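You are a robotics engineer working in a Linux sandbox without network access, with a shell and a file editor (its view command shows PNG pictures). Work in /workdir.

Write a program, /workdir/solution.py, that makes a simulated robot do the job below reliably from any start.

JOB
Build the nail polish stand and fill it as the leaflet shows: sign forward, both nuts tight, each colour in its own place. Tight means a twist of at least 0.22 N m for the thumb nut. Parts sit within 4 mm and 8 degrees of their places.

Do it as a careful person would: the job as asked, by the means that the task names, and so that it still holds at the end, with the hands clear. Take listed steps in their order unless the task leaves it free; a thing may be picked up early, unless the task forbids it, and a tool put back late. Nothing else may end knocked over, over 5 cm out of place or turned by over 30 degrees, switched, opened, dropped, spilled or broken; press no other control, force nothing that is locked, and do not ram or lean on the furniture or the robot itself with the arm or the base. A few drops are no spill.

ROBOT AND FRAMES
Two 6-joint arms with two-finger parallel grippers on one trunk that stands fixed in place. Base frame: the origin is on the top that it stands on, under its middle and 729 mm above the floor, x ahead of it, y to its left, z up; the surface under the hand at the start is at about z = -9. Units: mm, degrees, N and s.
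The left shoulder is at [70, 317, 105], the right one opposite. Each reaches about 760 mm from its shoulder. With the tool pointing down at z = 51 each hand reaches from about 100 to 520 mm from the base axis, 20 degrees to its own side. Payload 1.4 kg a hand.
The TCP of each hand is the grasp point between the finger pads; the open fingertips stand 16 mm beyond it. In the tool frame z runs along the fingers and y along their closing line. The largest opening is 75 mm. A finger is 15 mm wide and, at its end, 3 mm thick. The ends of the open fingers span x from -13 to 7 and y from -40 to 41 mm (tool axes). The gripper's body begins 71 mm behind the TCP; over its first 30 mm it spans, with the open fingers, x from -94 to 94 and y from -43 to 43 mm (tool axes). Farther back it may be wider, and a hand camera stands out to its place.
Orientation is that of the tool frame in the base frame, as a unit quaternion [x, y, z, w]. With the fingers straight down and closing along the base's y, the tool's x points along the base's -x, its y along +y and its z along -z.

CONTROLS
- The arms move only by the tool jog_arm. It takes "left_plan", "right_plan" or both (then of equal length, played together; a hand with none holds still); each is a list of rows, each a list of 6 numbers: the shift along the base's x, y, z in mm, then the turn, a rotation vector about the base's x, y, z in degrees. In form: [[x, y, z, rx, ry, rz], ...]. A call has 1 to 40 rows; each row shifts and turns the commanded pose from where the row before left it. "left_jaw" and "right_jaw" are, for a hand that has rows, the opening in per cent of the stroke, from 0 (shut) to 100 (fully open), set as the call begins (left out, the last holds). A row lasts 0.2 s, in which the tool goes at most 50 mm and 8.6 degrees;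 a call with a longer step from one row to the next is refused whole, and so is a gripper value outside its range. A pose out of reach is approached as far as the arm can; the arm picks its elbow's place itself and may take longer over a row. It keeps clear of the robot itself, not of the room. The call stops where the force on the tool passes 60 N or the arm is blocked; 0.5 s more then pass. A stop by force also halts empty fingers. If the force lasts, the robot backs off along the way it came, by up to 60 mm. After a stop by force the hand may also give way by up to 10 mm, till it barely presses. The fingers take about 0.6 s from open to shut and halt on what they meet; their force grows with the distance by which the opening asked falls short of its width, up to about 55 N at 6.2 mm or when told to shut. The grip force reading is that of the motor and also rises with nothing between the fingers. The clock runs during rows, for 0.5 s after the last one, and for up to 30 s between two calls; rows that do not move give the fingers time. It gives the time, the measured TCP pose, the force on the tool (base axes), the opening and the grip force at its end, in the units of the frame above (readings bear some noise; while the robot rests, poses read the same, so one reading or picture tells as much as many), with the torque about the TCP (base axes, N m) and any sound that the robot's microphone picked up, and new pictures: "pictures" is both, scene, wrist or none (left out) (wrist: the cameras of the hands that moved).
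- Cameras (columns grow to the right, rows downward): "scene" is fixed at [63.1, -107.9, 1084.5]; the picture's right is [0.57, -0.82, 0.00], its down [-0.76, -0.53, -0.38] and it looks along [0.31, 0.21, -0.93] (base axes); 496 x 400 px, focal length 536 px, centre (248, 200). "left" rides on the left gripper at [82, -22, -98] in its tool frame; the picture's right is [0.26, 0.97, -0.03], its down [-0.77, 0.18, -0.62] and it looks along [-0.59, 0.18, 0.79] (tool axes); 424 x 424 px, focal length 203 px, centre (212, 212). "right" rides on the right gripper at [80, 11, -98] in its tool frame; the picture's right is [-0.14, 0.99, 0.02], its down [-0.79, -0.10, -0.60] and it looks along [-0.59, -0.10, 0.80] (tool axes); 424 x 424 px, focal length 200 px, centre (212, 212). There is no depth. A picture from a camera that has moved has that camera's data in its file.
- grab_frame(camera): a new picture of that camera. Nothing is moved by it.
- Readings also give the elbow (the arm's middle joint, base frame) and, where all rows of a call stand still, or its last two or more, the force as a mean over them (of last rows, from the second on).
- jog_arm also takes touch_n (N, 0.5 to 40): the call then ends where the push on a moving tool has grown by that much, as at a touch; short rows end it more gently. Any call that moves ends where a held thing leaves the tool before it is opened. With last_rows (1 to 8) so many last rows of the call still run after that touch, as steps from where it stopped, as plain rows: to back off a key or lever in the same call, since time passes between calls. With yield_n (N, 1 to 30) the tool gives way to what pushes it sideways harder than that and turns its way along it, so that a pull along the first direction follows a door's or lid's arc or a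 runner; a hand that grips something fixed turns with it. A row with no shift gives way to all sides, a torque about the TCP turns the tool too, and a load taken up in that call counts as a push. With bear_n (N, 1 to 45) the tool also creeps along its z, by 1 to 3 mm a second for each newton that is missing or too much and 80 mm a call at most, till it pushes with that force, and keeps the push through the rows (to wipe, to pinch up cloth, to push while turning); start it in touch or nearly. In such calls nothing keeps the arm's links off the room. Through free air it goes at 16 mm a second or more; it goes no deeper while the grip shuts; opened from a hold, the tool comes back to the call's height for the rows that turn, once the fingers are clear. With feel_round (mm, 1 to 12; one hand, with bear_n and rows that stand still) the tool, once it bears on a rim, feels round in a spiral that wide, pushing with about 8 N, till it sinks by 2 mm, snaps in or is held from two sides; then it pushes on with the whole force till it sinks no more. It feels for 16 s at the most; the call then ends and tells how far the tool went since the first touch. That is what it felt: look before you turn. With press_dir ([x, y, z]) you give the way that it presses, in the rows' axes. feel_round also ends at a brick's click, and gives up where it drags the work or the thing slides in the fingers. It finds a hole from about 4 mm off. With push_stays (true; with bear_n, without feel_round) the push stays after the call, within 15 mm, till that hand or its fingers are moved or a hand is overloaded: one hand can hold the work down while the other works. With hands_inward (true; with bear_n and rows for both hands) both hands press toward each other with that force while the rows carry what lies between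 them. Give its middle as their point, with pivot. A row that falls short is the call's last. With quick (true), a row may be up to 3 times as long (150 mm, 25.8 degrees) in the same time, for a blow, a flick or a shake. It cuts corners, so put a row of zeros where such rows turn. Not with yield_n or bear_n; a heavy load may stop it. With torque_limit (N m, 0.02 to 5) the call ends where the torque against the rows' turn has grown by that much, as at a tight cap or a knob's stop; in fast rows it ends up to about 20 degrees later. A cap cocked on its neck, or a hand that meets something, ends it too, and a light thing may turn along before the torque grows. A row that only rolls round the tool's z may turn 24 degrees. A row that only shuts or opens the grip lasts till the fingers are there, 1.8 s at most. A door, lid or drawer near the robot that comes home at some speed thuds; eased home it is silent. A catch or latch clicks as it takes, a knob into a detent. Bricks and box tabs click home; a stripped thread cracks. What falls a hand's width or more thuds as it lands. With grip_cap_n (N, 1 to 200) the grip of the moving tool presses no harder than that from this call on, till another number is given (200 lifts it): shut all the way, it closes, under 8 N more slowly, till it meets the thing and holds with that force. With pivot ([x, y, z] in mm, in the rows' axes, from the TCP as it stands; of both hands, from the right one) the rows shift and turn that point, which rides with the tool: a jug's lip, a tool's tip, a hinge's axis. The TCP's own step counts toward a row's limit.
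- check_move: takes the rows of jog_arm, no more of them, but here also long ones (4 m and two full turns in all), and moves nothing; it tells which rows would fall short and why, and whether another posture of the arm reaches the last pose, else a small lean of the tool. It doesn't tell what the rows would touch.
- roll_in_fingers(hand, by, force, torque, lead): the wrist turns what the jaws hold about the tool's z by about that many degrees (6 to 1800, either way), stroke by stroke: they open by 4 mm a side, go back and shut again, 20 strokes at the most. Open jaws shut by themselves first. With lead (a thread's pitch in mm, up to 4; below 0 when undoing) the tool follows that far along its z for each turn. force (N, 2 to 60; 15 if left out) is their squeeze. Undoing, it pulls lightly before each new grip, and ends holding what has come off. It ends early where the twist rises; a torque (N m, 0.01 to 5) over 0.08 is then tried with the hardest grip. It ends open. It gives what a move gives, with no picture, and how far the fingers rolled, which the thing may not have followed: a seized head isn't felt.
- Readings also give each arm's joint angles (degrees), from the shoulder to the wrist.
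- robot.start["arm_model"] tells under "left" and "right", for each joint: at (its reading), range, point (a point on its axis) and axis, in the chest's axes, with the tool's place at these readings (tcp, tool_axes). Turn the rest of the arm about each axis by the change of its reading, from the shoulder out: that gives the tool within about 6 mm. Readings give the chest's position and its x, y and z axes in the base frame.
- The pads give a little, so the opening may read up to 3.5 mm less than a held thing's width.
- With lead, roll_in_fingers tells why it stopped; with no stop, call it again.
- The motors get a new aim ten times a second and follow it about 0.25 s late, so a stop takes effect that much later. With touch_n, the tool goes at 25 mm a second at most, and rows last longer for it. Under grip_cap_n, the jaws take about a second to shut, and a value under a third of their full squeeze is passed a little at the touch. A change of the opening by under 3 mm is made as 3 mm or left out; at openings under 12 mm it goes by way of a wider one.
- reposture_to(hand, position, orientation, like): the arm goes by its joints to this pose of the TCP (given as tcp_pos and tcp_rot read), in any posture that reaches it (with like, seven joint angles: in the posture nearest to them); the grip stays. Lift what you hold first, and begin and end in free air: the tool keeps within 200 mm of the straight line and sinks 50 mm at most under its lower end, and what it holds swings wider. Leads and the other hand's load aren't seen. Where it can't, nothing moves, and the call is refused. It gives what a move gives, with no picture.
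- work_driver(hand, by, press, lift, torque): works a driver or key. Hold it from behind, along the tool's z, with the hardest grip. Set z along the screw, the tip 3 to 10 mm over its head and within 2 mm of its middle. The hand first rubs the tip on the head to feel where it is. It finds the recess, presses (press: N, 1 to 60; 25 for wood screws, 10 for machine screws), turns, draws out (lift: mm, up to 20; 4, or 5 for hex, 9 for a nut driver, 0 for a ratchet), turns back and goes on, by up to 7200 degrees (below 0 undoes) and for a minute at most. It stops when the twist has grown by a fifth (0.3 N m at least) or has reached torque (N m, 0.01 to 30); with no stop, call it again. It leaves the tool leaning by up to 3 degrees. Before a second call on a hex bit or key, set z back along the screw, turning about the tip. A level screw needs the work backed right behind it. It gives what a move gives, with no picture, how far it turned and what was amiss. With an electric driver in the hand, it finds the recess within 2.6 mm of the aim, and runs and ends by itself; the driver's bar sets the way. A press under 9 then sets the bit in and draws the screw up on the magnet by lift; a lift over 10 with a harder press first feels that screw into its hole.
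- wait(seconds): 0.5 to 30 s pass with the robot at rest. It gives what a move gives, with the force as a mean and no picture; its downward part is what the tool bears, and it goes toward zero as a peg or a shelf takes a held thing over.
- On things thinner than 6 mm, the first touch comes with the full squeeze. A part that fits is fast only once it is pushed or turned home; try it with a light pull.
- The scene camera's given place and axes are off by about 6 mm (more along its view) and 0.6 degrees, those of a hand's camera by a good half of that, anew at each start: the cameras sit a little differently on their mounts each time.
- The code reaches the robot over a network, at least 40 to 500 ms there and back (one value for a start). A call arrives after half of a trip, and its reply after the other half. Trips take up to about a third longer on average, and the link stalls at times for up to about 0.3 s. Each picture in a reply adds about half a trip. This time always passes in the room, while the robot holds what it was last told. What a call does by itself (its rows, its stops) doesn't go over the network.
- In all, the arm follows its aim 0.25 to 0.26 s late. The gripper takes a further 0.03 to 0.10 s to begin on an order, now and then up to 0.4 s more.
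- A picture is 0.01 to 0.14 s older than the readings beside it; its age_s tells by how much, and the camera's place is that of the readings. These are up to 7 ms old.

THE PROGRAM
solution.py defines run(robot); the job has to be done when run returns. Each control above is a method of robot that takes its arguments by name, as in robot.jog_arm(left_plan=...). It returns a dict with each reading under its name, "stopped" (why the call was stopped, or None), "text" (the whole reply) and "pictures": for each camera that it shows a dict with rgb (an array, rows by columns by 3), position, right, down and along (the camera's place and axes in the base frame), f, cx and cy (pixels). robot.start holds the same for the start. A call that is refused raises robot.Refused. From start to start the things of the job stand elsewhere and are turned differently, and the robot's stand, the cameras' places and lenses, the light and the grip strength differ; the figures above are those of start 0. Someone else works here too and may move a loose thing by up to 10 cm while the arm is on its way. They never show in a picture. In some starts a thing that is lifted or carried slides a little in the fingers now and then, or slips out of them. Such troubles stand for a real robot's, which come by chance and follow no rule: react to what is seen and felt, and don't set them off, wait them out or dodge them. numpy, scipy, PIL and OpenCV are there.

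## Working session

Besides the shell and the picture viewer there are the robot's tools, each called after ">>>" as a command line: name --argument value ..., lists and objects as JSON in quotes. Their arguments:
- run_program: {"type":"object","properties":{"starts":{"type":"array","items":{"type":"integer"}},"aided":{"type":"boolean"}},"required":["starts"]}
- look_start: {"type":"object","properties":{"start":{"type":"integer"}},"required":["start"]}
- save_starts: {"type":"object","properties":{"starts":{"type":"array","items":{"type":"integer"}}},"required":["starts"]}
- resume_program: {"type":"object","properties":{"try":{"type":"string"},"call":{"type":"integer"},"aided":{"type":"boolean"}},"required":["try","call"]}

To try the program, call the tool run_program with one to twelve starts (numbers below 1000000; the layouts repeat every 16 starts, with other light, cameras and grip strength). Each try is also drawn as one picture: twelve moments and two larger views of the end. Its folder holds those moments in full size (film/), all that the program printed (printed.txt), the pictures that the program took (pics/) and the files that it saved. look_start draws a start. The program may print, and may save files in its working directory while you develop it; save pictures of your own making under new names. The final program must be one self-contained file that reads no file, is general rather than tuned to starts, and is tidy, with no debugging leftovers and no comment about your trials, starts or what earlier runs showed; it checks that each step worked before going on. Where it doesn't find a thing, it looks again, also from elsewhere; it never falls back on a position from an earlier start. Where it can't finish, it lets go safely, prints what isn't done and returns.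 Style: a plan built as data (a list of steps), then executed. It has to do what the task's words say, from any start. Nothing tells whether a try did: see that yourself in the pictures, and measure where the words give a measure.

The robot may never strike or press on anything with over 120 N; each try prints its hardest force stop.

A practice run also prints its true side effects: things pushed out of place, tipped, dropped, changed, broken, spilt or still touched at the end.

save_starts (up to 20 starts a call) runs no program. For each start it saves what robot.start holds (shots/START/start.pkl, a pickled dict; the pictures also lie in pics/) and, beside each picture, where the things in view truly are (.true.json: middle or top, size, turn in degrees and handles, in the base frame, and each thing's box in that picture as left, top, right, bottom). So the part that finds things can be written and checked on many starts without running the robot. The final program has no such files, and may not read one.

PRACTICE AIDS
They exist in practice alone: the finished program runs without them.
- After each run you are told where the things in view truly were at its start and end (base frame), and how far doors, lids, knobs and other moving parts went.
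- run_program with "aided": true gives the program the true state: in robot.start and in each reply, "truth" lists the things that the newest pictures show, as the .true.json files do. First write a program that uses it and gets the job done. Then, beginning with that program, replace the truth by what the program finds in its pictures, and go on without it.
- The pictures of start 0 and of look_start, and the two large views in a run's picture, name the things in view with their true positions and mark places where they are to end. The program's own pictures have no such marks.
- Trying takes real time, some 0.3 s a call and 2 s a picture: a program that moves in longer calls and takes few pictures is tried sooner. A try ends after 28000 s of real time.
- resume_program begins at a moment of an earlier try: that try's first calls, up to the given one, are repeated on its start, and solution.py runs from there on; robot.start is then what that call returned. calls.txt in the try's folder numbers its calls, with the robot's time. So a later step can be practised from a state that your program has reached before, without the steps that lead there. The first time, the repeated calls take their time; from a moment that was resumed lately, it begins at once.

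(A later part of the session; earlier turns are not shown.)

```bash
cd /workdir && cat src/scene.py src/find.py src/parts.py
```

```text
# ---------------------------------------------------------------- the scene

BOARD_AREA = ((-125, -600), (250, 345))
FREE_AREA = ((-104, -545), (210, 319))
FALLEN = {"side": [pose((0, 70 * way, 3), rot(EX * 90 * way)) for way in (-1, 1)], "shelf": [], "sign": [],
          "nut": [pose((0, 0, 14), rot(EX * 180))], "bottle": [pose((-25, 0, 13.3), rot(EY * 90))]}
RESTING = (6, 6, 1.5, 1, 1, 5)
AT_REST = (2, 2, 0.7, 0.7, 0.7, 1.5)
IN_HAND = (1.5, 0.4, 1.5, 0.7, 2.5, 0.7)
PLAY = {"side": (0.3, 0.2, 0.1, 0.8, 0.05, 0.1), "shelf": (0.5, 0.6, 0.2, 0.1, 0.4, 0.2), 
        "sign": (0.6, 1.2, 0.3, 0.1, 1.5, 0.3), "nut": (0.6, 1.2, 0.5, 0.3, 0.3, 0.3)}
SHAPES = {"side": SIDE, "shelf": SHELF, "sign": SIGN, "nut": NUT, "bottle": BOTTLE}
COUNTS = {"side": 2, "shelf": 3, "sign": 1, "nut": 2, "bottle": 12}
LEAST_SUPPORT = {"side": 0.5, "shelf": 0.6, "sign": 0.55, "nut": 0.6, "bottle": 0.57}


def share(support):
    return support[0] / (support[1] + 20)


def turns(count):
    return [pose(rotation=rot(EZ * angle)) for angle in np.arange(count) * 360 / count]


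def nearest_shots(shots, point, count=8):
    seeing = [shot for shot in shots if shot.inside(shot.project(point), -20)]
    return sorted(seeing, key=lambda shot: np.linalg.norm(shot.camera[:3, 3] - point)
                  * (2 - sample(clear_of_hand(shot), shot.project([point]))[0]))[:count]


class Scene(Estimate):
    """The stand and the loose parts."""

    base = bench = support = None

    def on_stand(self, x=0.0, y=0.0, z=0.0):
        return self.base.T @ pose((x, y, z))

    def all(self, name, loose=False):
        return [thing for thing in self.things if thing.name == name and not (loose and thing.seat)]

    def calibrate(self, shots):
        """Calibrate both arms from many shots and find the base in them."""
        untaught = self.covariance.copy()
        self.update(shots[:8], [], ((10, 3.0, True), (5, 1.5, True), (2, 0.7, False)), fingers=True)
        for shot in shots:
            shot.maps.clear()
            shot.refresh()
        features, with_fingers = [features_of(shot) for shot in shots], self.covariance
        for tolerance, scales in ((0.2, (8, 4, 2, 1)), (0.012, (1, 0.6))):
            self.covariance = with_fingers.copy()
            bundle = Bundle(shots, feature_tracks(shots, features, tolerance))
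            self.update(shots, [], [(0, scale, False) for scale in scales], bundle)
        guesses = [by_colour(shots, BASE, pose(), [10], pose(EZ * z), ((100, -300), (550, 500)), np.arange(-90, 90, 4), 1)[0]
                   for z in range(-6, 50, 9)]
        base = Thing("base", BASE, max(guesses, key=lambda guess: guess[0])[1])
        self.covariance = untaught
        if share(self.try_fit(shots, base, WIDE[1:], (20, 20, 20, 1.5, 1.5, 5))) < 0.3:
            raise Failed("the base is not in sight")
        base.T, base.seat, self.base = pose(base.T[:3, 3], rot(EZ * yaw_of(base.T))), (0, 0, 0), base
        self.doubt(base, (30, 30, 30, 0.01, 0.01, 5))
        self.update(shots, [base], WIDE[1:], bundle, fingers=True)
        self.doubt(base, (0.01,) * 6)
        self.bench = base.T
        self.fixtures = [(BENCH, self.bench), (LEAFLET, self.bench @ LEAFLET_POSE), (MAST, pose())]

    def ground(self, area, step=2.5):
        """A grid over an area of the bench, each cell at the height of the broad top there."""
        cells = grid(*area, step) + EZ * TABLE_TOP
        for shape, T in [(BENCH, self.bench)] + [(thing.shape, thing.T) for thing in self.things if not thing.holder]:
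            local = apply(inv(T) @ self.bench, cells)
            for solid in shape.solids[shape.solids[:, 3:5].min(1) > 20]:
                over = (np.abs(local - solid[:3]) < solid[3:6])[..., :2].all(-1)
                cells[over, 2] = np.maximum(cells[over, 2], solid[2] + solid[5] + T[2, 3] - self.bench[2, 3])
        return cells

    def candidates(self, shots, name, rest, area, count):
        """(score, pose) pairs at which a part of this kind may be in this rest pose."""
        board, shape, upright = shifted(self.bench, EZ * BOARD_TOP), SHAPES[name], rest[2, 2] > 0.9
        if name in ("nut", "bottle"):
            others = [(thing.shape, thing.T) for thing in self.things if not thing.holder] + self.fixtures
            rests = [turn @ rest for turn in turns(1 if abs(rest[2, 2]) > 0.9 else 36)]
            return by_edges(shots, shape, rests, self.bench, self.ground(area), others, 2 * count + 4)
        if name == "side":
            return by_colour(shots, shape, rest, (35, 60, 100) if upright else (5,), board, area, np.arange(0, 360, 5), 8)
        levels = (10,) if name == "shelf" else (5, 30)
        return [guess for lift in (10, 0) for guess in
                by_colour(shots, shape, rest, levels, shifted(board, EZ * lift), area, np.arange(-90, 90, 4), 2 * count + 2)]

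    def missing(self, name):
        return COUNTS[name] - len(self.all(name))

    def find(self, shots, name, area, rests=(pose(),)):
        """Take up the parts of a kind that are not yet known, as far as the shots show them."""
        shape, sigma = SHAPES[name], (8, 8, 3, 4, 4, 6) if name == "side" or len(rests) > 1 else RESTING
        schedule = {"side": ROUGH, "shelf": WIDE[1:], "sign": WIDE[1:]}.get(name, FINE)
        guesses = [T for rest in rests for _, T in self.candidates(shots, name, rest, area, self.missing(name))]

        def merit(thing):
            if self.overlaps(thing):
                return 0
            support = self.try_fit(nearest_shots(shots, apply(thing.T, shape.centre)), thing, schedule, sigma)
            return 0 if self.overlaps(thing) else share(support)

        for thing in sorted((Thing(name, shape, T) for T in guesses), key=merit, reverse=True):
            if self.missing(name) and merit(thing) > LEAST_SUPPORT[name]:
                self.doubt(thing, sigma)
                support = self.update(nearest_shots(shots, apply(thing.T, shape.centre)), [thing], FINE[1:])
                log("found", name, (inv(self.base.T) @ thing.T)[:3, 3], rotvec(inv(self.base.T) @ thing.T), share(support[thing]))  # DEV
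                if name == "sign":
                    self.face_sign(shots, thing)

    def face_sign(self, shots, sign):
        """Turn the sign's frame so that its front is the lettered face; gives whether that was so already."""
        front, back = (lettering(shots, sign.T @ turn) for turn in turns(2))
        log("lettering", front, back)  # DEV
        if back > front:
            sign.T = sign.T @ turns(2)[1]
        return back <= front

    def note_colours(self, shots, bottles):
        for shot, bottle in itertools.product(shots, bottles):
            bottle.tone = bottle.tone + body_tone(shot, bottle.pose_in(shot), self.blockers(shot, bottle))

    def bottles_by_colour(self):
        bottles = self.all("bottle")
        return dict(zip(name_colours([bottle.tone[:3] / bottle.tone[3] for bottle in bottles], IN_BOTTLE)[0], bottles))

    def free_places(self, thing, random, count=150):
        """Poses at which a thing can be set down on the board or its battens; a side needs a slot."""
        if thing.name == "side":
            slots = [self.on_stand(*seat) for seat in SEATS["side"]]
            others = [other.T[:3, 3] for other in self.all("side") if other is not thing]
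            yield from (T for T in slots if all(np.linalg.norm(T[:3, 3] - other) > 30 for other in others))
            return
        others = Obstacles([(other.shape, other.T) for other in self.things if other is not thing and not other.holder]
                           + self.fixtures)
        rests = [pose()] + FALLEN["bottle"] * (thing.name == "bottle")
        for _ in range(40 * count):
            x, y, z, yaw = *random.uniform(*FREE_AREA), BOARD_TOP, random.uniform(0, 360)
            if thing.name in ("shelf", "sign") and random.random() < 0.04:
                x, y, z, yaw = (80, np.mean(BATTENS), BATTEN_TOP, 180 * (yaw > 180)) + random.uniform(-1, 1, 4) * (95, 30, 0, 20)
            place = pose((x, y, z), rot(EZ * yaw)) @ rests[random.integers(len(rests))]
            balls = moved_balls(place, thing.shape.balls())
            if z > BOARD_TOP or (balls[:, :2] > FREE_AREA[0]).all() and (balls[:, :2] < FREE_AREA[1]).all():
                balls[:, 2], balls[:, 3] = np.maximum(balls[:, 2], z + 16), 0
                if others.gap(moved_balls(self.bench, balls)) > 15.5:
                    count -= 1
                    yield self.bench @ place
            if not count:
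                break

    def overlaps(self, thing):
        solids = thing.shape.solids
        cores = moved_balls(thing.T, np.c_[solids[:, :3], solids[:, 3:6].min(1)])
        others = [(other.shape, other.T) for other in self.things if other is not thing and other.holder is None]
        return Obstacles(others + self.fixtures[1:]).gap(cores) < -2.5

    def true_seat(self, name, near, fit):
        """The pose of the seat near a pose, going by where the parts that carry it truly are."""
        def shift_at(point):
            part = min((thing for thing in self.things if thing.seat),
                       key=lambda thing: thing.shape.distance(apply(inv(thing.T), [point]))[0])
            return apply(part.T @ inv(self.on_stand(*part.seat)), point) - point

        T = min((self.on_stand(*seat) for seat in SEATS[name]), key=lambda T: np.linalg.norm((T - near)[:3, 3]))
        shifts = np.array([shift_at(point + EZ * fit.depth) for point in apply(T, fit.feet)])
        return nudged(T, np.r_[shifts.mean(0), 0, 0, math.degrees((shifts[0] - shifts[-1]) @ T[:3, 0] / (2 * RAIL_Y))])

    def shaken(self, slide=0.2):
        """Allow for the stand sliding on the board, and for the seated parts moving within their play."""
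        together = np.zeros((len(self.covariance), 3))
        for thing in self.things:
            if thing.seat:
                swing = np.r_[cross(EZ, (thing.T - self.base.T)[:3, 3]), np.degrees(EZ)] / 150
                together[thing.index:thing.index + 6] = slide * np.c_[np.eye(6, 2), swing]
                if thing.name in PLAY:
                    self.doubt(thing, PLAY[thing.name], self.base.T[:3, :3])
        self.covariance += together @ together.T

    def likely_poses(self, thing, shot):
        """Poses to start a fit from: the known one, then such as a nudge or a slip in the fingers gives."""
        T = thing.T
        if thing.holder is None:
            return [T] + [shifted(T, far * turn[:3, 0]) for far in (2.5, 6) for turn in turns(6)]
        down = unit(-shot.tool[thing.holder][0][2, :3] * (1, 0, 1))
        angles = (0, -6, 6) if thing.name == "bottle" else (0, -6, 6, -14, 14, -25, 25)
        slips = sorted(itertools.product(range(-4, 30, 4), angles), key=lambda slip: abs(slip[0] - 1) + 2 * abs(slip[1]))
        return [pose(rotation=rot(EY * angle)) @ shifted(T, down * far) for far, angle in slips]

    def align(self, shots, without=None):
        """Bring new shots into line with the things at rest."""
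        covariance = self.covariance.copy()
        self.support = self.update(shots, [thing for thing in self.things if not thing.holder and thing is not without], ROUGH[:3])
        self.covariance = covariance

    def refit(self, shots, thing, sigma, least):
        """Look for a thing at its likely poses; gives whether it is at one."""
        before, best = thing.T, (least, None)
        for T, schedule in itertools.product(self.likely_poses(thing, shots[0]), (FINE, WIDE[1:] if thing.shape.colour else ROUGH)):
            thing.T = T
            good, total = self.try_fit(shots, thing, schedule, np.multiply(sigma, 2))
            unlikely = min(0.012 * np.linalg.norm(difference(thing.T, before)), 0.08)
            best = max(best, (good / (total + 4) - unlikely, thing.T), key=lambda pair: pair[0])
            if best[0] > (0.8 if schedule is FINE else 0.74):
                break
        thing.T = before if best[1] is None else best[1]
        log("track" if best[1] is not None else "LOST", thing.name, difference(thing.T, before), best[0], total)  # DEV
        return best[1] is not None

    def track(self, shots, thing, sigma):
        """Measure a thing anew against the things around it; gives whether it is seen near its known pose."""
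        record(self, shots, thing, sigma)  # DEV
        self.align(shots, thing)
        seen = self.refit(shots, thing, sigma, 0.5 if thing.name == "bottle" else 0.6)
        if seen:
            self.doubt(thing, sigma)
        others = [other for other in self.things if other is not thing and not other.holder
                  and not (thing.holder and other.name == "bottle")]
        self.support.update(self.update(shots, [thing] * seen + others, FINE[1:]))
        show(self, shots)  # DEV
        return seen

    def gone(self, shots, point, within=170):
        """The loose things near a point that the shots should show plainly, but don't."""
        doubtful = [thing for thing, (good, total) in self.support.items() if total > 40 and good < 0.3 * total
                    and not thing.seat and not thing.holder and np.linalg.norm(thing.T[:3, 3] - point) < within]
        return [thing for thing in doubtful if not self.refit(shots, thing, AT_REST, 0.42)]


# ---------------------------------------------------------------- finding things in pictures

def features_of(shot):
    sift = cv2.SIFT_create(700, contrastThreshold=0.015, enable_precise_upscale=True)
    mask = cv2.erode(clear_of_hand(shot), np.ones((13, 13), np.uint8))
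    spots, looks = sift.detectAndCompute(cv2.cvtColor(shot.rgb, cv2.COLOR_RGB2GRAY), mask)
    if looks is None:
        return np.zeros((0, 2)), np.zeros((0, 128), np.float32)
    return np.array([spot.pt for spot in spots]), np.sqrt(looks / looks.sum(1, keepdims=True))


def tones(shot, rgb):
    """Redness, blueness and lightness (logarithms) against the grey of the shot's own hand."""
    if "grey" not in shot.maps:
        hand = cv2.erode(hand_mask(shot), np.ones((11, 11), np.uint8)) > 0
        shot.maps["grey"] = np.log(np.median(shot.rgb[hand], axis=0) + 6).astype(np.float32)
    logs = np.log(np.asarray(rgb, np.float32) + 6) - shot.maps["grey"]
    return np.stack([logs[..., 0] - logs[..., 1], logs[..., 2] - logs[..., 1], logs.max(-1)], -1)


def colour_map(shot, colour):
    """How much each pixel looks like one of the kit's materials, from 0 to 1."""
    if colour == "dark":
        return -np.log(shot.rgb.max(2) + np.float32(10))
    if colour not in shot.maps:
        red, blue, _ = np.moveaxis(tones(shot, cv2.GaussianBlur(shot.rgb, (0, 0), 0.7)), -1, 0)
        margins = {"pink": (10 * (red - 0.15), 12 * (blue + 0.03)),
                   "gold": (-10 * (blue + 0.29), 10 * (0.3 - red), 10 * (red + 0.05)),
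                   "white": (16 * (blue + 0.06), 12 * (0.12 - np.abs(red)), 10 * (0.18 - blue))}[colour]
        shot.maps[colour] = np.uint8(255 * np.clip(np.min(margins, 0) + 0.5, 0, 1))
    return shot.maps[colour] / np.float32(255)


def colour_share(shots, colour, points):
    """In what share of the shots that see it each point has the colour."""
    total, count = 0, 0.7
    for shot in shots:
        pixels = shot.project(points)
        seen = shot.inside(pixels) * sample(clear_of_hand(shot), pixels)
        total, count = total + seen * sample(colour_map(shot, colour), pixels), count + seen
    return total / count


def grid(low, high, step):
    xs, ys = np.arange(low[0], high[0] + step / 2, step), np.arange(low[1], high[1] + step / 2, step)
    return np.stack(np.meshgrid(xs, ys, 0, indexing="ij"), -1)[:, :, 0]


def peaks(scores, size, count):
    """Indices of the highest local maxima, best first."""
    spots = np.argwhere(scores == ndimage.maximum_filter(scores, size, mode=("wrap", "nearest", "nearest")))
    return spots[np.argsort(-scores[tuple(spots.T)])[:count]]


def by_colour(shots, shape, rest, levels, ground, area, yaws, count, step=3.0):
    """Likely (score, pose) pairs of a shape in a rest pose on a ground frame, from its cuts at some levels."""
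    cells = grid(*area, step)
    shares = [colour_share(shots, shape.colour, apply(ground, cells + EZ * z)).astype(np.float32) for z in levels]
    reach = step * math.ceil((np.linalg.norm(apply(rest, shape.edges[:, :3])[:, :2], axis=1).max() + 15) / step)
    patch = grid((-reach, -reach), (reach, reach), step)
    scores = np.zeros((len(yaws),) + cells.shape[:2], np.float32)
    for z, share in zip(levels, shares):
        cut = shape.distance(apply(inv(rest), patch + EZ * z).reshape(-1, 3)).reshape(patch.shape[:2]) < 1
        away = ndimage.distance_transform_edt(~cut) * step
        rim = (away > 5) & (away < 14)
        kernel = np.float32(cut / cut.sum() - 0.7 * rim / rim.sum()) / len(levels)
        for k, yaw in enumerate(yaws):
            turn = cv2.getRotationMatrix2D((reach / step, reach / step), float(yaw), 1)
            scores[k] += cv2.filter2D(share, -1, cv2.warpAffine(kernel, turn, kernel.shape), borderType=cv2.BORDER_CONSTANT)
    return [(scores[k, i, j], ground @ pose(cells[i, j], rot(EZ * yaws[k])) @ rest) for k, i, j in peaks(scores, 5, count)]


def slopes(shot):
    """Each pixel's edge direction (doubled angle), scaled by how clear the edge is."""
    logs = np.log(cv2.GaussianBlur(shot.rgb.astype(np.float32), (0, 0), 0.7) + 15)
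    x, y = cv2.Sobel(logs, -1, 1, 0) / 8, cv2.Sobel(logs, -1, 0, 1) / 8
    tensor = np.dstack([(x * x - y * y).sum(2), 2 * (x * y).sum(2), (x * x + y * y).sum(2)])
    tensor = cv2.GaussianBlur(tensor, (0, 0), 0.6)
    return tensor[..., :2] / (tensor[..., 2:] + 0.05 ** 2)


def by_edges(shots, shape, rests, ground, cells, others, count, block=24):
    """Likely (score, pose) pairs of a small shape in any of its rest poses on the cells of a ground frame."""
    total, weight = np.zeros((2, len(rests)) + cells.shape[:2], np.float32)
    for shot in shots:
        field = np.dstack([slopes(shot), np.ones(shot.rgb.shape[:2], np.float32)]) * clear_of_hand(shot)[..., None]
        field[[0, -1]] = field[:, [0, -1]] = 0
        for i, j in np.ndindex(*-(-np.array(cells.shape[:2]) // block)):
            part = np.s_[i * block:(i + 1) * block, j * block:(j + 1) * block]
            spots = apply(ground, cells[part] + EZ * apply(rests[0], shape.centre)[2])
            shown = sample(field, shot.project(spots))[..., 2] > 0
            if not shown.any() or np.linalg.norm(spots[0, 0] - shot.camera[:3, 3]) > 2.7 * shot.f:
                continue
            shown[shown] = ~hidden(shot.camera[:3, 3], spots[shown], others)
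            for k, rest in enumerate(rests):
                T = ground @ pose(cells[part].mean((0, 1))) @ rest
                edges = EdgeMatch(shot, shape, T, [], 0, border=-999)
                some = np.s_[::max(1, len(edges.points) // 20)]
                (x, y), points = edges.normal[some].T, apply(T, edges.points[some])
                seen = sample(field, shot.project((spots[shown] - spots.mean((0, 1)))[:, None] + points))
                agree = np.maximum(seen[..., 0] * (x * x - y * y) + seen[..., 1] * 2 * x * y, 0)
                total[k][part][shown] += agree ** 2 @ edges.weight[some]
                weight[k][part][shown] += seen[..., 2] @ edges.weight[some]
    scores = total / (weight + 4)
    return [(scores[k, i, j], ground @ pose(cells[i, j]) @ rests[k]) for k, i, j in peaks(scores, (3, 7, 7), count)]


def lettering(shots, T):
    """The evidence that the sign's front face bears its light lettering: below zero if it is plain, zero if unseen."""
    ratios = []
    spots = apply(T, [[(-2.5, y, z) for y in range(-48, 49, 2)] for z in (11, 13, 35, 37, 20, 23, 26, 28)])
    for shot in shots:
        toward, pixels = shot.camera[:3, 3] - T[:3, 3], shot.project(spots)
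        scale = -toward @ T[:3, 0] / (toward @ toward) * shot.f
        if scale > 0.25 and shot.inside(pixels).all() and sample(clear_of_hand(shot), pixels).all():
            green = np.log(sample(shot.rgb, pixels)[..., 1] + 5.0).mean(1)
            ratios.append((scale, green[4:].mean() - max(green[:2].mean(), green[2:4].mean()) - 0.08))
    return np.median([ratio for _, ratio in sorted(ratios)[-3:]]) if ratios else 0.0


# ---------------------------------------------------------------- the kit

# The stand's frame lies on the middle of the base's top, with x to the back and y to the left.
BOARD_TOP, TABLE_TOP = -16.3, -28.3
BATTENS, BATTEN_TOP = (-392.5, -482.5), -6.3
RAIL_Y, RAIL_TOP = 100.0, 15.6
STEPS = ((35.0, 76.0), (-9.0, 51.0), (-53.0, 26.0))
TAB_TOP, STUD_X, POST_TOP, STUD_TOP = 14.0, 67.0, 146.0, 164.0
POCKETS_Y = (67.5, 22.5, -22.5, -67.5)
SHELF_TOP, POCKET_FLOOR, SIGN_BAR = 11.0, 4.0, 6.0
THREAD_START, PITCH = 157.0, 0.8
POCKETS = [(x, y, z + POCKET_FLOOR) for x, z in STEPS for y in POCKETS_Y]
SEATS = {"side": [(0, y, 0) for y in (RAIL_Y, -RAIL_Y)], "shelf": [(x, 0, z) for x, z in STEPS],
         "sign": [(STUD_X, 0, POST_TOP)], "nut": [(STUD_X, y, THREAD_START) for y in (RAIL_Y, -RAIL_Y)], "bottle": POCKETS}
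LEAFLET_POSE = pose((248.2, 0, 0), rot(EY * 30))


def base_shape():
    shape = Shape("gold").box((-90.1, -119.8, -13.5), (89.2, 119.8, 0))
    shape.rectangle(-82.2, 0, 4.1, 50, 0, 0)
    for y in (-RAIL_Y, RAIL_Y):
        shape.box((-81.2, y - 9, 0), (81.2, y + 9, RAIL_TOP), face=6)
        shape.rectangle(0, y, 75.45, 3.2, RAIL_TOP, 14, face=6, hole=True)
    return shape


def side_shape():
    shape = Shape("pink").solid((59, -3, 0), (75, 3, POST_TOP)).post(STUD_X, 0, 2.3, POST_TOP, STUD_TOP)
    shape.flank(STUD_X, 0, (2.2, POST_TOP + 3), (2.2, STUD_TOP - 2))
    corners = [(-75, 1), (75, 1), (75, POST_TOP), (59, POST_TOP)]
    for x, z in STEPS:
        corners += [(corners[-1][0], z), (x - 22, z)]
    shape.prism([(x, -3, z) for x, z in corners], -EY, 6)
    for x, z in STEPS:
        shape.edges = shape.edges[(np.abs(shape.edges[:, :3] - (x, 0, z)) > (9, 9, 1)).any(1)]
        shape.solid((x - 22, -3, 0), (75, 3, z)).solid((x - 8, -3, z), (x + 8, 3, z + 11.8))
        shape.solid((x - 6.6, -1.6, z), (x + 6.6, 1.6, z + TAB_TOP))
        shape.taper(x, (8, 3, z), (8, 3, z + 11.5))
        shape.taper(x, (8, 3, z + 11.5), (6.4, 1.4, z + TAB_TOP))
        shape.rectangle(x, 0, 6.4, 1.4, z + TAB_TOP, 3, face=3)
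    return shape


def shelf_shape():
    shape = Shape("white").box((-21, -111, 0), (21, 111, SHELF_TOP))
    for y in POCKETS_Y:
        shape.ring((0, y, SHELF_TOP), 14.56, EZ, 7, hole=True)
    for y in (-RAIL_Y, RAIL_Y):
        shape.rectangle(0, y, 8.6, 3.6, SHELF_TOP, 11, hole=True)
    return shape


def sign_shape():
    shape = Shape("pink").box((-9, -111, 0), (9, 111, SIGN_BAR)).box((-2.5, -59.8, SIGN_BAR), (2.5, 59.8, 41.8))
    for y in (-RAIL_Y, RAIL_Y):
        shape.ring((0, y, SIGN_BAR), 3.2, EZ, 6, hole=True)
    return shape


def nut_shape():
    shape = Shape("gold").post(0, 0, 12.5, 4, 14).post(0, 0, 6, 0, 4)
    shape.ring((0, 0, 14), 12.5, EZ, 10)
    shape.ring((0, 0, 14), 2.55, EZ, 10, hole=True)
    shape.ring((0, 0, 4), 12.5, -EZ, 10)
    shape.flank(0, 0, (12.5, 5), (12.5, 13))
    return shape


def bottle_shape():
    shape = Shape(None).post(0, 0, 13.3, 2, 31.5).post(0, 0, 10, 31.5, 35).post(0, 0, 7.2, 35, 50).post(0, 0, 6.5, 50, 69)
    shape.lathe(((12, 0), (13.8, 2.2), (13.8, 30), (13.3, 32.5), (8.8, 37.3)))
    shape.flank(0, 0, (7.7, 40), (6.8, 67))
    shape.ring((0, 0, 38.9), 7.6, -EZ, 30)
    shape.ring((0, 0, 69), 6.4, EZ, 30)
    return shape


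def bench_shape():
    shape = Shape(None).solid((-600, -1500, -100), (900, 1200, TABLE_TOP))
    shape.solid((-112, -553, TABLE_TOP), (218, 327, BOARD_TOP))
    for x in (137, 199):
        shape.solid((x - 9, -93, BOARD_TOP), (x + 9, 69, 0))
    for y in BATTENS:
        shape.solid((-45, y - 4, BOARD_TOP), (218, y + 4, BATTEN_TOP))
    return shape


BASE, SIDE, SHELF, SIGN = base_shape(), side_shape(), shelf_shape(), sign_shape()
NUT, BOTTLE, BENCH = nut_shape(), bottle_shape(), bench_shape()
LEAFLET = Shape(None).solid((0, -117, -30), (60, 303, 277))
MAST = Shape(None).post(0, 0, 35, -20, 1100).post(0, 0, 65, -20, 50)
```

```bash
cd /workdir && cat src/arms.py src/grasps.py
```

```text
# ---------------------------------------------------------------- driving the joints

STIFFNESS = np.radians([80, 80, 80, 10, 10, 10]) * 1000  # N mm for each degree
FULLY_OPEN = 75.0


class Failed(Exception):
    """A step did not work out."""


class Stopped(Failed):
    """The robot ended a move early."""


def tool_at(side, q):
    return chain(side, q)[-1]


def paced(side, waypoints, millimetres=40.0, degrees=6.5):
    """Joint angles, row by row, along straight lines between waypoints, easing in and out."""
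    rows = []
    for a, b in zip(waypoints, waypoints[1:]):
        poses = [tool_at(side, a + (b - a) * t) for t in np.linspace(0, 1, 6)]
        steps = np.array([difference(B, A) for A, B in zip(poses, poses[1:])]).reshape(-1, 2, 3)
        need = 5 * (np.linalg.norm(steps, axis=2) / (millimetres, degrees)).max()
        shares = np.ones(1) if need < 0.3 else np.r_[0.3, np.ones(math.ceil(max(need - 0.6, 0))), 0.3]
        rows += [a + (b - a) * t for t in np.cumsum(shares) / shares.sum()]
    return rows


class Friction:
    """By how much each joint trails its command: a bias, a lag against its way of turning and a sag with reach."""

    def __init__(self):
        self.state = np.c_[np.zeros(6), [0.28, 0.48, 0.5, 0.4, 0.48, 0.46], [0, -0.4, -0.1, 0, 0, 0]]
        self.covariance = np.tile(np.diag([0.15 ** 2, 0.12 ** 2, 0.2 ** 2]), (6, 1, 1))
        self.way = np.zeros(6)

    def _terms(self, q):
        return np.c_[np.ones(6), self.way, np.full(6, (q[1] - 5) / 30)]

    def lead(self, q, turn):
        """How far the command has to lead the joints after they turn by this much more."""
        self.way = np.clip(self.way + turn / 0.15, -1, 1)
        return (self.state * self._terms(q)).sum(1)

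    def learn(self, q, lag, turned):
        self.covariance[:, 0, 0] += 0.02 ** 2 + 0.0008 * min(turned.max(), 40)
        self.covariance[:, 1, 1] += 0.01 ** 2
        for joint in np.flatnonzero((turned > 0.3) & (np.abs(self.way) == 1)):
            row = self._terms(q)[joint]
            gain = self.covariance[joint] @ row / (row @ self.covariance[joint] @ row + 0.2 ** 2)
            self.state[joint] += gain * np.clip(lag[joint] - row @ self.state[joint], -1, 1)
            self.covariance[joint] -= np.outer(gain, row @ self.covariance[joint])


class Drive:
    """The robot's controls in terms of joint angles, with what was last commanded and read."""

    def __init__(self, robot, scene):
        self.robot, self.scene = robot, scene
        self.q = {side: read_joints(robot.start, side) for side in SIDES}
        self.command = dict(self.q)
        self._note(robot.start)

    def _note(self, reply):
        self.reply = reply
        for side in SIDES:
            q = read_joints(reply, side)
            if np.abs(q - self.q[side]).max() > 0.3:
                self.scene.arm_moved(side, np.abs(q - self.q[side]).max())
            self.q[side] = q

    def play(self, paths, opening=None, look=(), **options):
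        """Command rows of joint angles for one or both arms; gives the shots of the cameras in look."""
        paths = {side: [self.command[side]] + list(paths.get(side, [])) for side in {*paths, *look}}
        rows = []
        for k in range(1, max(map(len, paths.values())) + bool(look)):
            steps = np.array([difference(*(tool_at(side, path[min(n, len(path) - 1)]) for n in (k, k - 1)))
                              for side, path in paths.items()])
            pieces = int((np.linalg.norm(steps.reshape(-1, 2, 3), axis=2) / (49, 8.5)).max()) + 1
            rows += [steps / pieces] * pieces
        for side, width in (opening or {}).items():
            options[side + "_jaw"] = float(np.clip(100 * width / FULLY_OPEN, 0, 100))
        for first in range(0, len(rows), 40):
            for n, side in enumerate(paths):
                options[side + "_plan"] = [row[n].round(4).tolist() for row in rows[first:first + 40]]
            if look and first + 40 >= len(rows):
                options["pictures"] = "wrist"
            self._note(self.robot.jog_arm(**options))
            if self.reply["stopped"]:
                self.command.update({side: self.q[side] for side in paths})
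                raise Stopped(self.reply["stopped"])
        self.command.update({side: path[-1] for side, path in paths.items()})
        return [Shot(self.reply, side, self.scene.calibration) for side in look]


# ---------------------------------------------------------------- one arm among the things

HOME = {"left": np.array([30.0, -28, 6, -14, 0, 0]), "right": np.array([-10.0, -28, 6, -14, 0, 0])}
LEVERS = np.radians([450, 450, 400, 280, 200, 130])  # mm that the hand goes for each degree
TRAVEL_GAP = 16.0


class Arm:
    def __init__(self, side, drive, scene):
        self.side, self.drive, self.scene = side, drive, scene
        self.calibration = scene.calibration[side]
        self.friction = Friction()
        self.random = np.random.default_rng(len(side))
        self.held = self.other = self.grasp = self.way_out = None
        self.balked = []

    @property
    def q(self):
        return self.drive.q[self.side]

    @property
    def width(self):
        return self.drive.reply[self.side + "_width"]

    @property
    def tool(self):
        return self.calibration.tool(self.q)[0]

    def carrying(self, T, height=0.0):
        """The tool pose that brings the held thing so far above a pose."""
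        return shifted(T, EZ * height) @ inv(self.held.T)

    def solids(self, q=None):
        solids = arm_solids(self.calibration, self.q if q is None else q, self.width)
        return solids + ([(self.held.shape, solids[-1][1] @ self.held.T)] if self.held else [])

    def room(self, without=(), more=()):
        """What the arm must keep clear of, apart from the other arm."""
        things = [(thing.shape, thing.T) for thing in self.scene.things if not thing.holder and thing not in without]
        feet = [(LINK_SHAPES[0], calibration.foot) for calibration in self.scene.calibration.values()]
        return Obstacles(things + self.scene.fixtures + feet + list(more))

    def balls(self, width=None):
        balls = hand_balls(self.width if width is None else width, self.calibration.mount)
        return np.vstack([balls, moved_balls(self.held.T, self.held.shape.balls())]) if self.held else balls

    def gap(self, q, room, balls):
        frames = self.calibration.frames(q)
        links = np.vstack([moved_balls(frames[link], some) for link, some in LINK_BALLS.items()])
        return min(room.gap(moved_balls(frames[-1], balls)), room.gap(links))

    def route(self, goal, width=None):
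        """Waypoints from here to the goal that keep clear of everything."""
        room, balls = self.room(more=self.other.solids()), self.balls(width)
        ends = np.array([self.q, goal])
        end_gaps = np.array([self.gap(q, room, balls) for q in ends])

        def spare(q):
            wanted = min(TRAVEL_GAP, (end_gaps - 1.5 + 0.06 * np.linalg.norm((q - ends) * LEVERS, axis=1)).min())
            return self.gap(q, room, balls) - wanted

        @functools.lru_cache(None)
        def is_free(i, j):
            length, gone = np.abs(nodes[j] - nodes[i]) @ LEVERS, 3.0
            while gone < length:
                left = spare(nodes[i] + (nodes[j] - nodes[i]) * gone / length)
                if left < 0:
                    return False
                gone += 8 + left
            return True

        def scattered(count):
            """Joint angles straight above both ends, then such as lie around those found so far."""
            if count and len(nodes) == 2:
                for q, height in itertools.product(ends, (15, 32, 52, 75, 100)):
                    yield self.calibration.roughly_for(shifted(self.calibration.tool(q)[0], EZ * height))[0]
            for _ in range(count):
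                a, b = (nodes[k] for k in self.random.integers(min(len(nodes), 30), size=2))
                spread = self.random.normal((0, -12, -8, 0, 0, 0), (8, 8, 8, 10, 12, 15)) * self.random.uniform(0.2, 1.4)
                yield a + (b - a) * max(0, self.random.uniform(-0.5, 0.5)) + spread

        nodes = list(ends)
        for count in (0, 40, 80, 160):
            for q in scattered(count):
                q = np.clip(q, JOINT_LOW + 2, JOINT_HIGH - 2)
                if q[2] > -55 and spare(q) > 0:
                    nodes.append(q)
            lengths = spatial.distance.squareform(spatial.distance.pdist(np.array(nodes) * LEVERS)) + 60
            for _ in range(3 * len(nodes)):
                before = sparse.csgraph.dijkstra(lengths, indices=0, return_predecessors=True)[1]
                if before[1] < 0:
                    break
                way = [1]
                while way[0]:
                    way.insert(0, before[way[0]])
                blocked = next((pair for pair in zip(way, way[1:]) if not is_free(*sorted(pair))), None)
                if blocked is None:
                    return [nodes[i] for i in way]
                lengths[blocked] = lengths[blocked[::-1]] = 0
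        raise Failed("the %s arm has no free way" % self.side)

    def follow(self, path, opening=None, look=(), touching=False, **options):
        """Go along joint readings."""
        passed = [self.q] + path
        commands = [q + self.friction.lead(q, q - before) for before, q in zip(passed, path)]
        shots = self.drive.play({self.side: commands}, None if opening is None else {self.side: opening}, look, **options)
        if not touching:
            log("fr", self.side[0], *self.q, *(commands[-1] - self.q), *self.friction.way, *(path[-1] - self.q), *(path[-1] - passed[max(len(passed) - 4, 0)]), file="friction.txt")  # DEV
            self.friction.learn(self.q, commands[-1] - self.q, np.ptp(passed, axis=0))
        return shots

    def travel(self, goal, opening=None, look=()):
        """Go through free air to joint readings or to a tool pose."""
        goal = self.calibration.readings_for(goal) if np.ndim(goal) == 2 else goal
        width = max(self.width, opening or 0)
        if self.gap(goal, Obstacles(self.other.solids()), self.balls(width)) < 20:
            self.other.go_home()
        try:
            waypoints = self.route(goal, width)
        except Failed:
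            self.other.go_home()
            waypoints = self.route(goal, width)
        log("travel", self.side, goal, len(waypoints))  # DEV
        return self.follow(paced(self.side, waypoints, 28 if self.held else 36), opening, look)

    def go_home(self):
        if np.abs(self.q - HOME[self.side]).max() > 3:
            self.follow(paced(self.side, self.route(HOME[self.side])))

    def line(self, start, end, step):
        """Joint readings along the straight way between two tool poses."""
        change = difference(end, start)
        count = math.ceil(max(np.linalg.norm(change[:3]) / step, np.linalg.norm(change[3:]) / 4, 0.1))
        return [self.calibration.readings_for(nudged(start, change * k / count)) for k in range(1, count + 1)]

    def move(self, T, step=12.0, **options):
        return self.follow(self.line(self.tool, T, step), **options)

    def lift(self, height, step):
        """Go straight up, and once more if friction keeps the hand back."""
        goal = shifted(self.tool, EZ * height)
        self.move(goal, step)
        short = goal[2, 3] - self.tool[2, 3]
        if short > 4:
            self.move(shifted(goal, EZ * min(short, 10)), step)

    def dip(self, start, end, **options):
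        """Go back to one pose and from there to another, so that every joint's friction is known."""
        top, rest = self.calibration.readings_for(start), self.line(start, end, 2.5)
        return self.follow([top, top + 0.4 * np.sign(top - rest[-1]), top] + rest, **options)

    def settle(self, T, away, within=1.3):
        """Come to a tool pose from a little way off, till the TCP is within so many mm of it."""
        for attempt in range(6):
            log("  settle", difference(self.tool, T))  # DEV
            if np.linalg.norm(difference(self.tool, T)[:3] * (1, 1, 0.6)) < within + 0.2 * attempt:
                break
            self.dip(shifted(T, 4 * unit(away)), T)
        if np.linalg.norm(difference(self.tool, T)[:3]) > within + 3.5:
            raise Failed("the %s hand does not get there" % self.side)

    def misgiving(self, T):
        """The extra cost of a grip like those that have not worked."""
        return sum(6 * math.exp(-np.sum((difference(T, other) / 28) ** 2)) for other in self.balked)

    def grip(self, opening, look=(), **options):
        """Move the fingers while the arm keeps its command."""
        return self.drive.play({self.side: [self.drive.command[self.side]]}, {self.side: opening}, look, **options)

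    def look(self):
        return self.drive.play({}, look=[self.side])

    def viewpoint(self, points, others=(), unlike=(), elevation=40.0, reach=(120, 420), facing=(0, 0, 0)):
        """Joint readings from which the camera sees the points well, from another side than the eyes in unlike."""
        points = np.asarray(points, float)
        middle, room, balls = points.mean(0), self.room(more=others), self.balls()
        blockers = [(thing.shape, thing.T) for thing in self.scene.things if not thing.holder] + list(others)
        mount, tools, choices = self.calibration.mount, [self.tool], []
        heading = math.degrees(math.atan2(*(middle - ARM_FOOT[self.side])[1::-1]))
        for yaw, lean, roll, far, x, y in self.random.uniform((-130, -25, -45, reach[0], -0.5, -0.75),
                                                              (130, 75, 45, reach[1], 0.5, -0.1), (2000, 6)):
            R = hand_turn(heading + yaw, lean, roll)
            tools.append(pose(middle - R @ apply(mount, far * unit((x, y, 1))), R))
        for T in tools:
            q, margin = (self.q, 99) if T is tools[0] else self.calibration.roughly_for(T)
            if margin > 3:
                camera = T @ mount
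                local, toward = apply(inv(camera), points), unit(camera[:3, 3] - middle)
                framed = (np.abs(local[:, :2] / np.maximum(local[:, 2:], 1) - (0, -0.42)) < (0.8, 0.45)).all(1)
                cost = (max(np.linalg.norm(local.mean(0)), reach[0]) / 100 + abs(math.degrees(math.asin(toward[2])) - elevation) / 25
                        + 6 * (1 - framed.mean()) + sum(2.5 * (toward @ unit(eye - middle)) ** 4 for eye in unlike)
                        - 4 * toward @ facing + np.abs(q - self.q).max() / 200 + 0.6 * (q is not self.q))
                choices.append((cost, q, camera[:3, 3]))
        best = (np.inf, None)
        for cost, q, eye in sorted(choices, key=lambda choice: choice[0]):
            if cost < best[0] and self.gap(q, room, balls) > 24:
                best = min(best, (cost + 4 * hidden(eye, points, blockers, 1).mean(), q), key=lambda choice: choice[0])
        return best[1]


# ---------------------------------------------------------------- choosing grips

Grip = collections.namedtuple("Grip", "T width opening cost")
Hold = collections.namedtuple("Hold", "cost turn away")
Hop = collections.namedtuple("Hop", "cost arm grip take leave goal")
NO_HOLD = Hold(np.inf, None, None)
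LIFT = 26.0
STROKE = 90.0
REGRIP_COST = 1.0


def side_grips():
    spots = ((-9, 46, 0.6), (6, 44, 0.2), (22, 50, 0), (24, 64, 0.2), (35, 74, 0.6), (67, 115, 2), (67, 132, 2.4))
    by_faces = [Grip(pose((x, 0, z), hand_turn(yaw, lean)), 6, opening, cost + abs(lean - 25) / 60 + yaw / 120 + 40 / opening)
                for x, z, cost in spots for yaw in (0, 180) for lean in range(-60, 71, 5) for opening in (20, 32)
                if x > 60 or lean * (90 - yaw) >= 0]
    across_post = [Grip(pose((67, 0, z), hand_turn(yaw, lean)), 16, 38, 5 + abs(lean - 25) / 60)
                   for z in (118, 132) for yaw in (-90, 90) for lean in range(-40, 91, 10)]
    return by_faces + across_post


def shelf_grips():
    return [Grip(pose((0, y, z), hand_turn(90, lean)), 42, opening, cost + abs(y) / 30 + abs(lean - 15) / 40 + 12 / (opening - 42))
            for z, cost in ((11, 0), (19.5, 3)) for y in (0, -20, -45, -70, -95, 30) for lean in range(-25, 56, 5)
            for opening in (52, 60) if z < 15 or abs(y) < 50]


def sign_grips():
    return [Grip(pose((0, y, 29), hand_turn(yaw, lean)), 4.6, 26, abs(y) / 30 + abs(lean - 15) / 40)
            for y in (0, -25, 25, -50, 50) for yaw in (-90, 90) for lean in range(-45, 61, 5)]


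def nut_grips():
    return [Grip(pose((0, 0, 10), hand_turn(0, lean)) @ pose((0, 0, -11)), 24, opening, abs(lean - 20) / 20 + 12 / (opening - 25))
            for lean in range(0, 36, 5) for opening in (35, 45)]


def bottle_grips():
    by_cap = [Grip(pose((0, 0, 57), hand_turn(0, lean)) @ pose((0, 0, -3)), 14, 34, abs(lean - 20) / 50)
              for lean in (-60, -50, -40, -20, 0, 10, 20, 30, 35, 40, 45, 50, 60)]
    by_body = [Grip(pose((0, 0, 20), hand_turn(0, lean)) @ pose((0, 0, -8)), 27.5, 46, 2 + abs(abs(lean) - 90) / 50)
               for lean in (-130, -110, -90, -70, 70, 90, 110, 130)]
    return by_cap + by_body


GRIPS = {"side": side_grips(), "shelf": shelf_grips(), "sign": sign_grips(), "nut": nut_grips(), "bottle": bottle_grips()}
TILTS_TO_TAKE, TILTS_TO_FIT = {"sign": (0, -6, 6, -12, 12)}, {"sign": (0, -4, -8, -11)}
SYMMETRY = {"side": turns(1), "shelf": turns(2), "sign": turns(1), "nut": turns(24), "bottle": turns(24)}


class Station:
    """A pose of a thing at which it is taken or set down, with the cost of each grip there."""

    def __init__(self, thing, T, room, tilts=None):
        self.grips, self.T, self.room = GRIPS[thing.name], T, room
        self.turns = [(abs(tilt) / 3, pose(rotation=rot(EY * tilt)) @ turn)
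                      for tilt in (tilts or {}).get(thing.name, [0]) for turn in SYMMETRY[thing.name]]
        self.itself = Obstacles([(thing.shape, T)])
        self.known = {}

    def hold(self, arm, grip):
        """The cost of a grip here, the turn of the thing onto itself that it takes, and the open hand's way out."""
        if (arm, id(grip)) not in self.known:
            choices, best = [], NO_HOLD
            for cost, turn in self.turns:
                T = self.T @ turn @ grip.T
                if T[2, 2] < -0.2:
                    q, margin = arm.calibration.roughly_for(T)
                    if margin > 3:
                        margin = min(margin, arm.calibration.roughly_for(shifted(T, EZ * LIFT))[1] + 1)
                    if margin > 3:
                        cost += 8 / margin + (q[4] / 70) ** 2 + (q[5] / 130) ** 2 + arm.misgiving(T)
                        choices.append((cost, turn, T, q))
            for cost, turn, T, q in sorted(choices, key=lambda choice: choice[0]):
                if cost + 0.5 < best.cost:
                    gap, away = self._way_out(arm, grip, T, q)
                    if gap > 0 and cost + 8 / (gap + 1) < best.cost:
                        best = Hold(cost + 8 / (gap + 1), turn, away)
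            self.known[arm, id(grip)] = best
        return self.known[arm, id(grip)]

    def _way_out(self, arm, grip, T, q):
        balls = hand_balls(grip.opening, arm.calibration.mount)
        upper, placed = balls[:, 2] < -20, moved_balls(T, balls)

        def gap_at(shift):
            moved = placed + np.r_[shift, 0]
            return min(self.room.gap(moved[upper]) - 3, 2 * self.room.gap(moved[~upper]), 3 * self.itself.gap(moved) - 12)

        best, here = (0, None), gap_at(np.zeros(3))
        if here > 0 and arm.gap(q, self.room, balls[-1:]) > 3:
            for way in (EZ, unit(EZ - T[:3, 2]), -T[:3, 2], unit(T[:3, 0] / 2 - T[:3, 2])):
                swept = np.vstack([moved_balls(T, gripper_balls(width)[:40]) for width in np.linspace(0, grip.opening, 4)])
                far = next((far for far in range(20, 110, 6) if self.itself.gap(swept + np.r_[way * far, 0]) > 10), None)
                if far and best[0] < here and arm.calibration.roughly_for(shifted(T, way * far))[1] > 2:
                    gap = min(here, *(gap_at(way * far * t) for t in (0.25, 0.5, 0.75, 1)))
                    best = max(best, (gap, way * far), key=lambda choice: choice[0])
        return best


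class InHand:
    """The station of a thing that an arm holds already."""

    def __init__(self, arm):
        self.arm, self.known = arm, {}
        self.grips = [arm.grasp._replace(T=inv(arm.held.T), cost=0)]

    def hold(self, arm, grip):
        return Hold(0.7, pose(), None) if arm is self.arm and grip is self.grips[0] else NO_HOLD


def best_hop(arms, start, end):
    """The best way to carry a thing from one station to another in one grip, or None."""
    best = None
    first, second = (end, start) if len(end.known) > len(start.known) else (start, end)
    for grip, arm in itertools.product(sorted(start.grips, key=lambda grip: grip.cost), arms):
        limit = np.inf if best is None else best.cost
        if grip.cost + 1.4 < limit and grip.cost + first.hold(arm, grip).cost + 0.7 < limit:
            cost = grip.cost + first.hold(arm, grip).cost + second.hold(arm, grip).cost
            if cost < limit:
                best = Hop(cost, arm, grip, start.hold(arm, grip), end.hold(arm, grip), end.T)
    return best


def cost_of(hops):
    return sum(np.inf if hop is None else hop.cost + REGRIP_COST for hop in hops)


def best_hops(arms, start, end, stops):
    """The best way from one station to another that sets the thing down once or twice, or None."""
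    best, found, outward, inward = [None], 0, [], []
    for stop in stops:
        hops = [best_hop(arms, start, stop), best_hop(arms, stop, end)]
        for hop, reached in zip(hops, (outward, inward)):
            if hop:
                reached.append((hop, stop))
        best, found = min(best, hops, key=cost_of), found + all(hops)
        if found >= 6:
            break
    if not found:
        outward, inward = (sorted(reached, key=lambda pair: pair[0].cost)[:12] for reached in (outward, inward))
        for first, one in outward:
            best = min([best] + [[first, best_hop(arms, one, two), last] for last, two in inward], key=cost_of)
            if all(best):
                break
    return best if all(best) else None


def best_stroke(arms, T, room):
    """The arm, the grip and the yaw from which a nut at this pose is best turned clockwise by a stroke."""
    choices, yaws = [], np.arange(0, -360, -7.5)
    for arm, grip in itertools.product(arms, GRIPS["nut"][::2]):
        balls, ease = hand_balls(grip.opening, arm.calibration.mount), []
        for yaw in yaws:
            tool = pose(T[:3, 3], rot(EZ * yaw)) @ grip.T
            q, margin = arm.calibration.roughly_for(shifted(tool, EZ * 14))
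            gap = min(room.gap(moved_balls(tool, balls[balls[:, 2] < 5])), arm.gap(q, room, balls[-1:])) if margin > 0 else 0
            ease.append(min(margin, 1.5 * gap, 12) - abs(q[1] - 10) / 20)
        choices += [(np.roll(ease, -k)[:round(STROKE / 7.5) + 1].min(), arm, grip, yaw) for k, yaw in enumerate(yaws)]
    return max(choices, key=lambda choice: choice[0])
```

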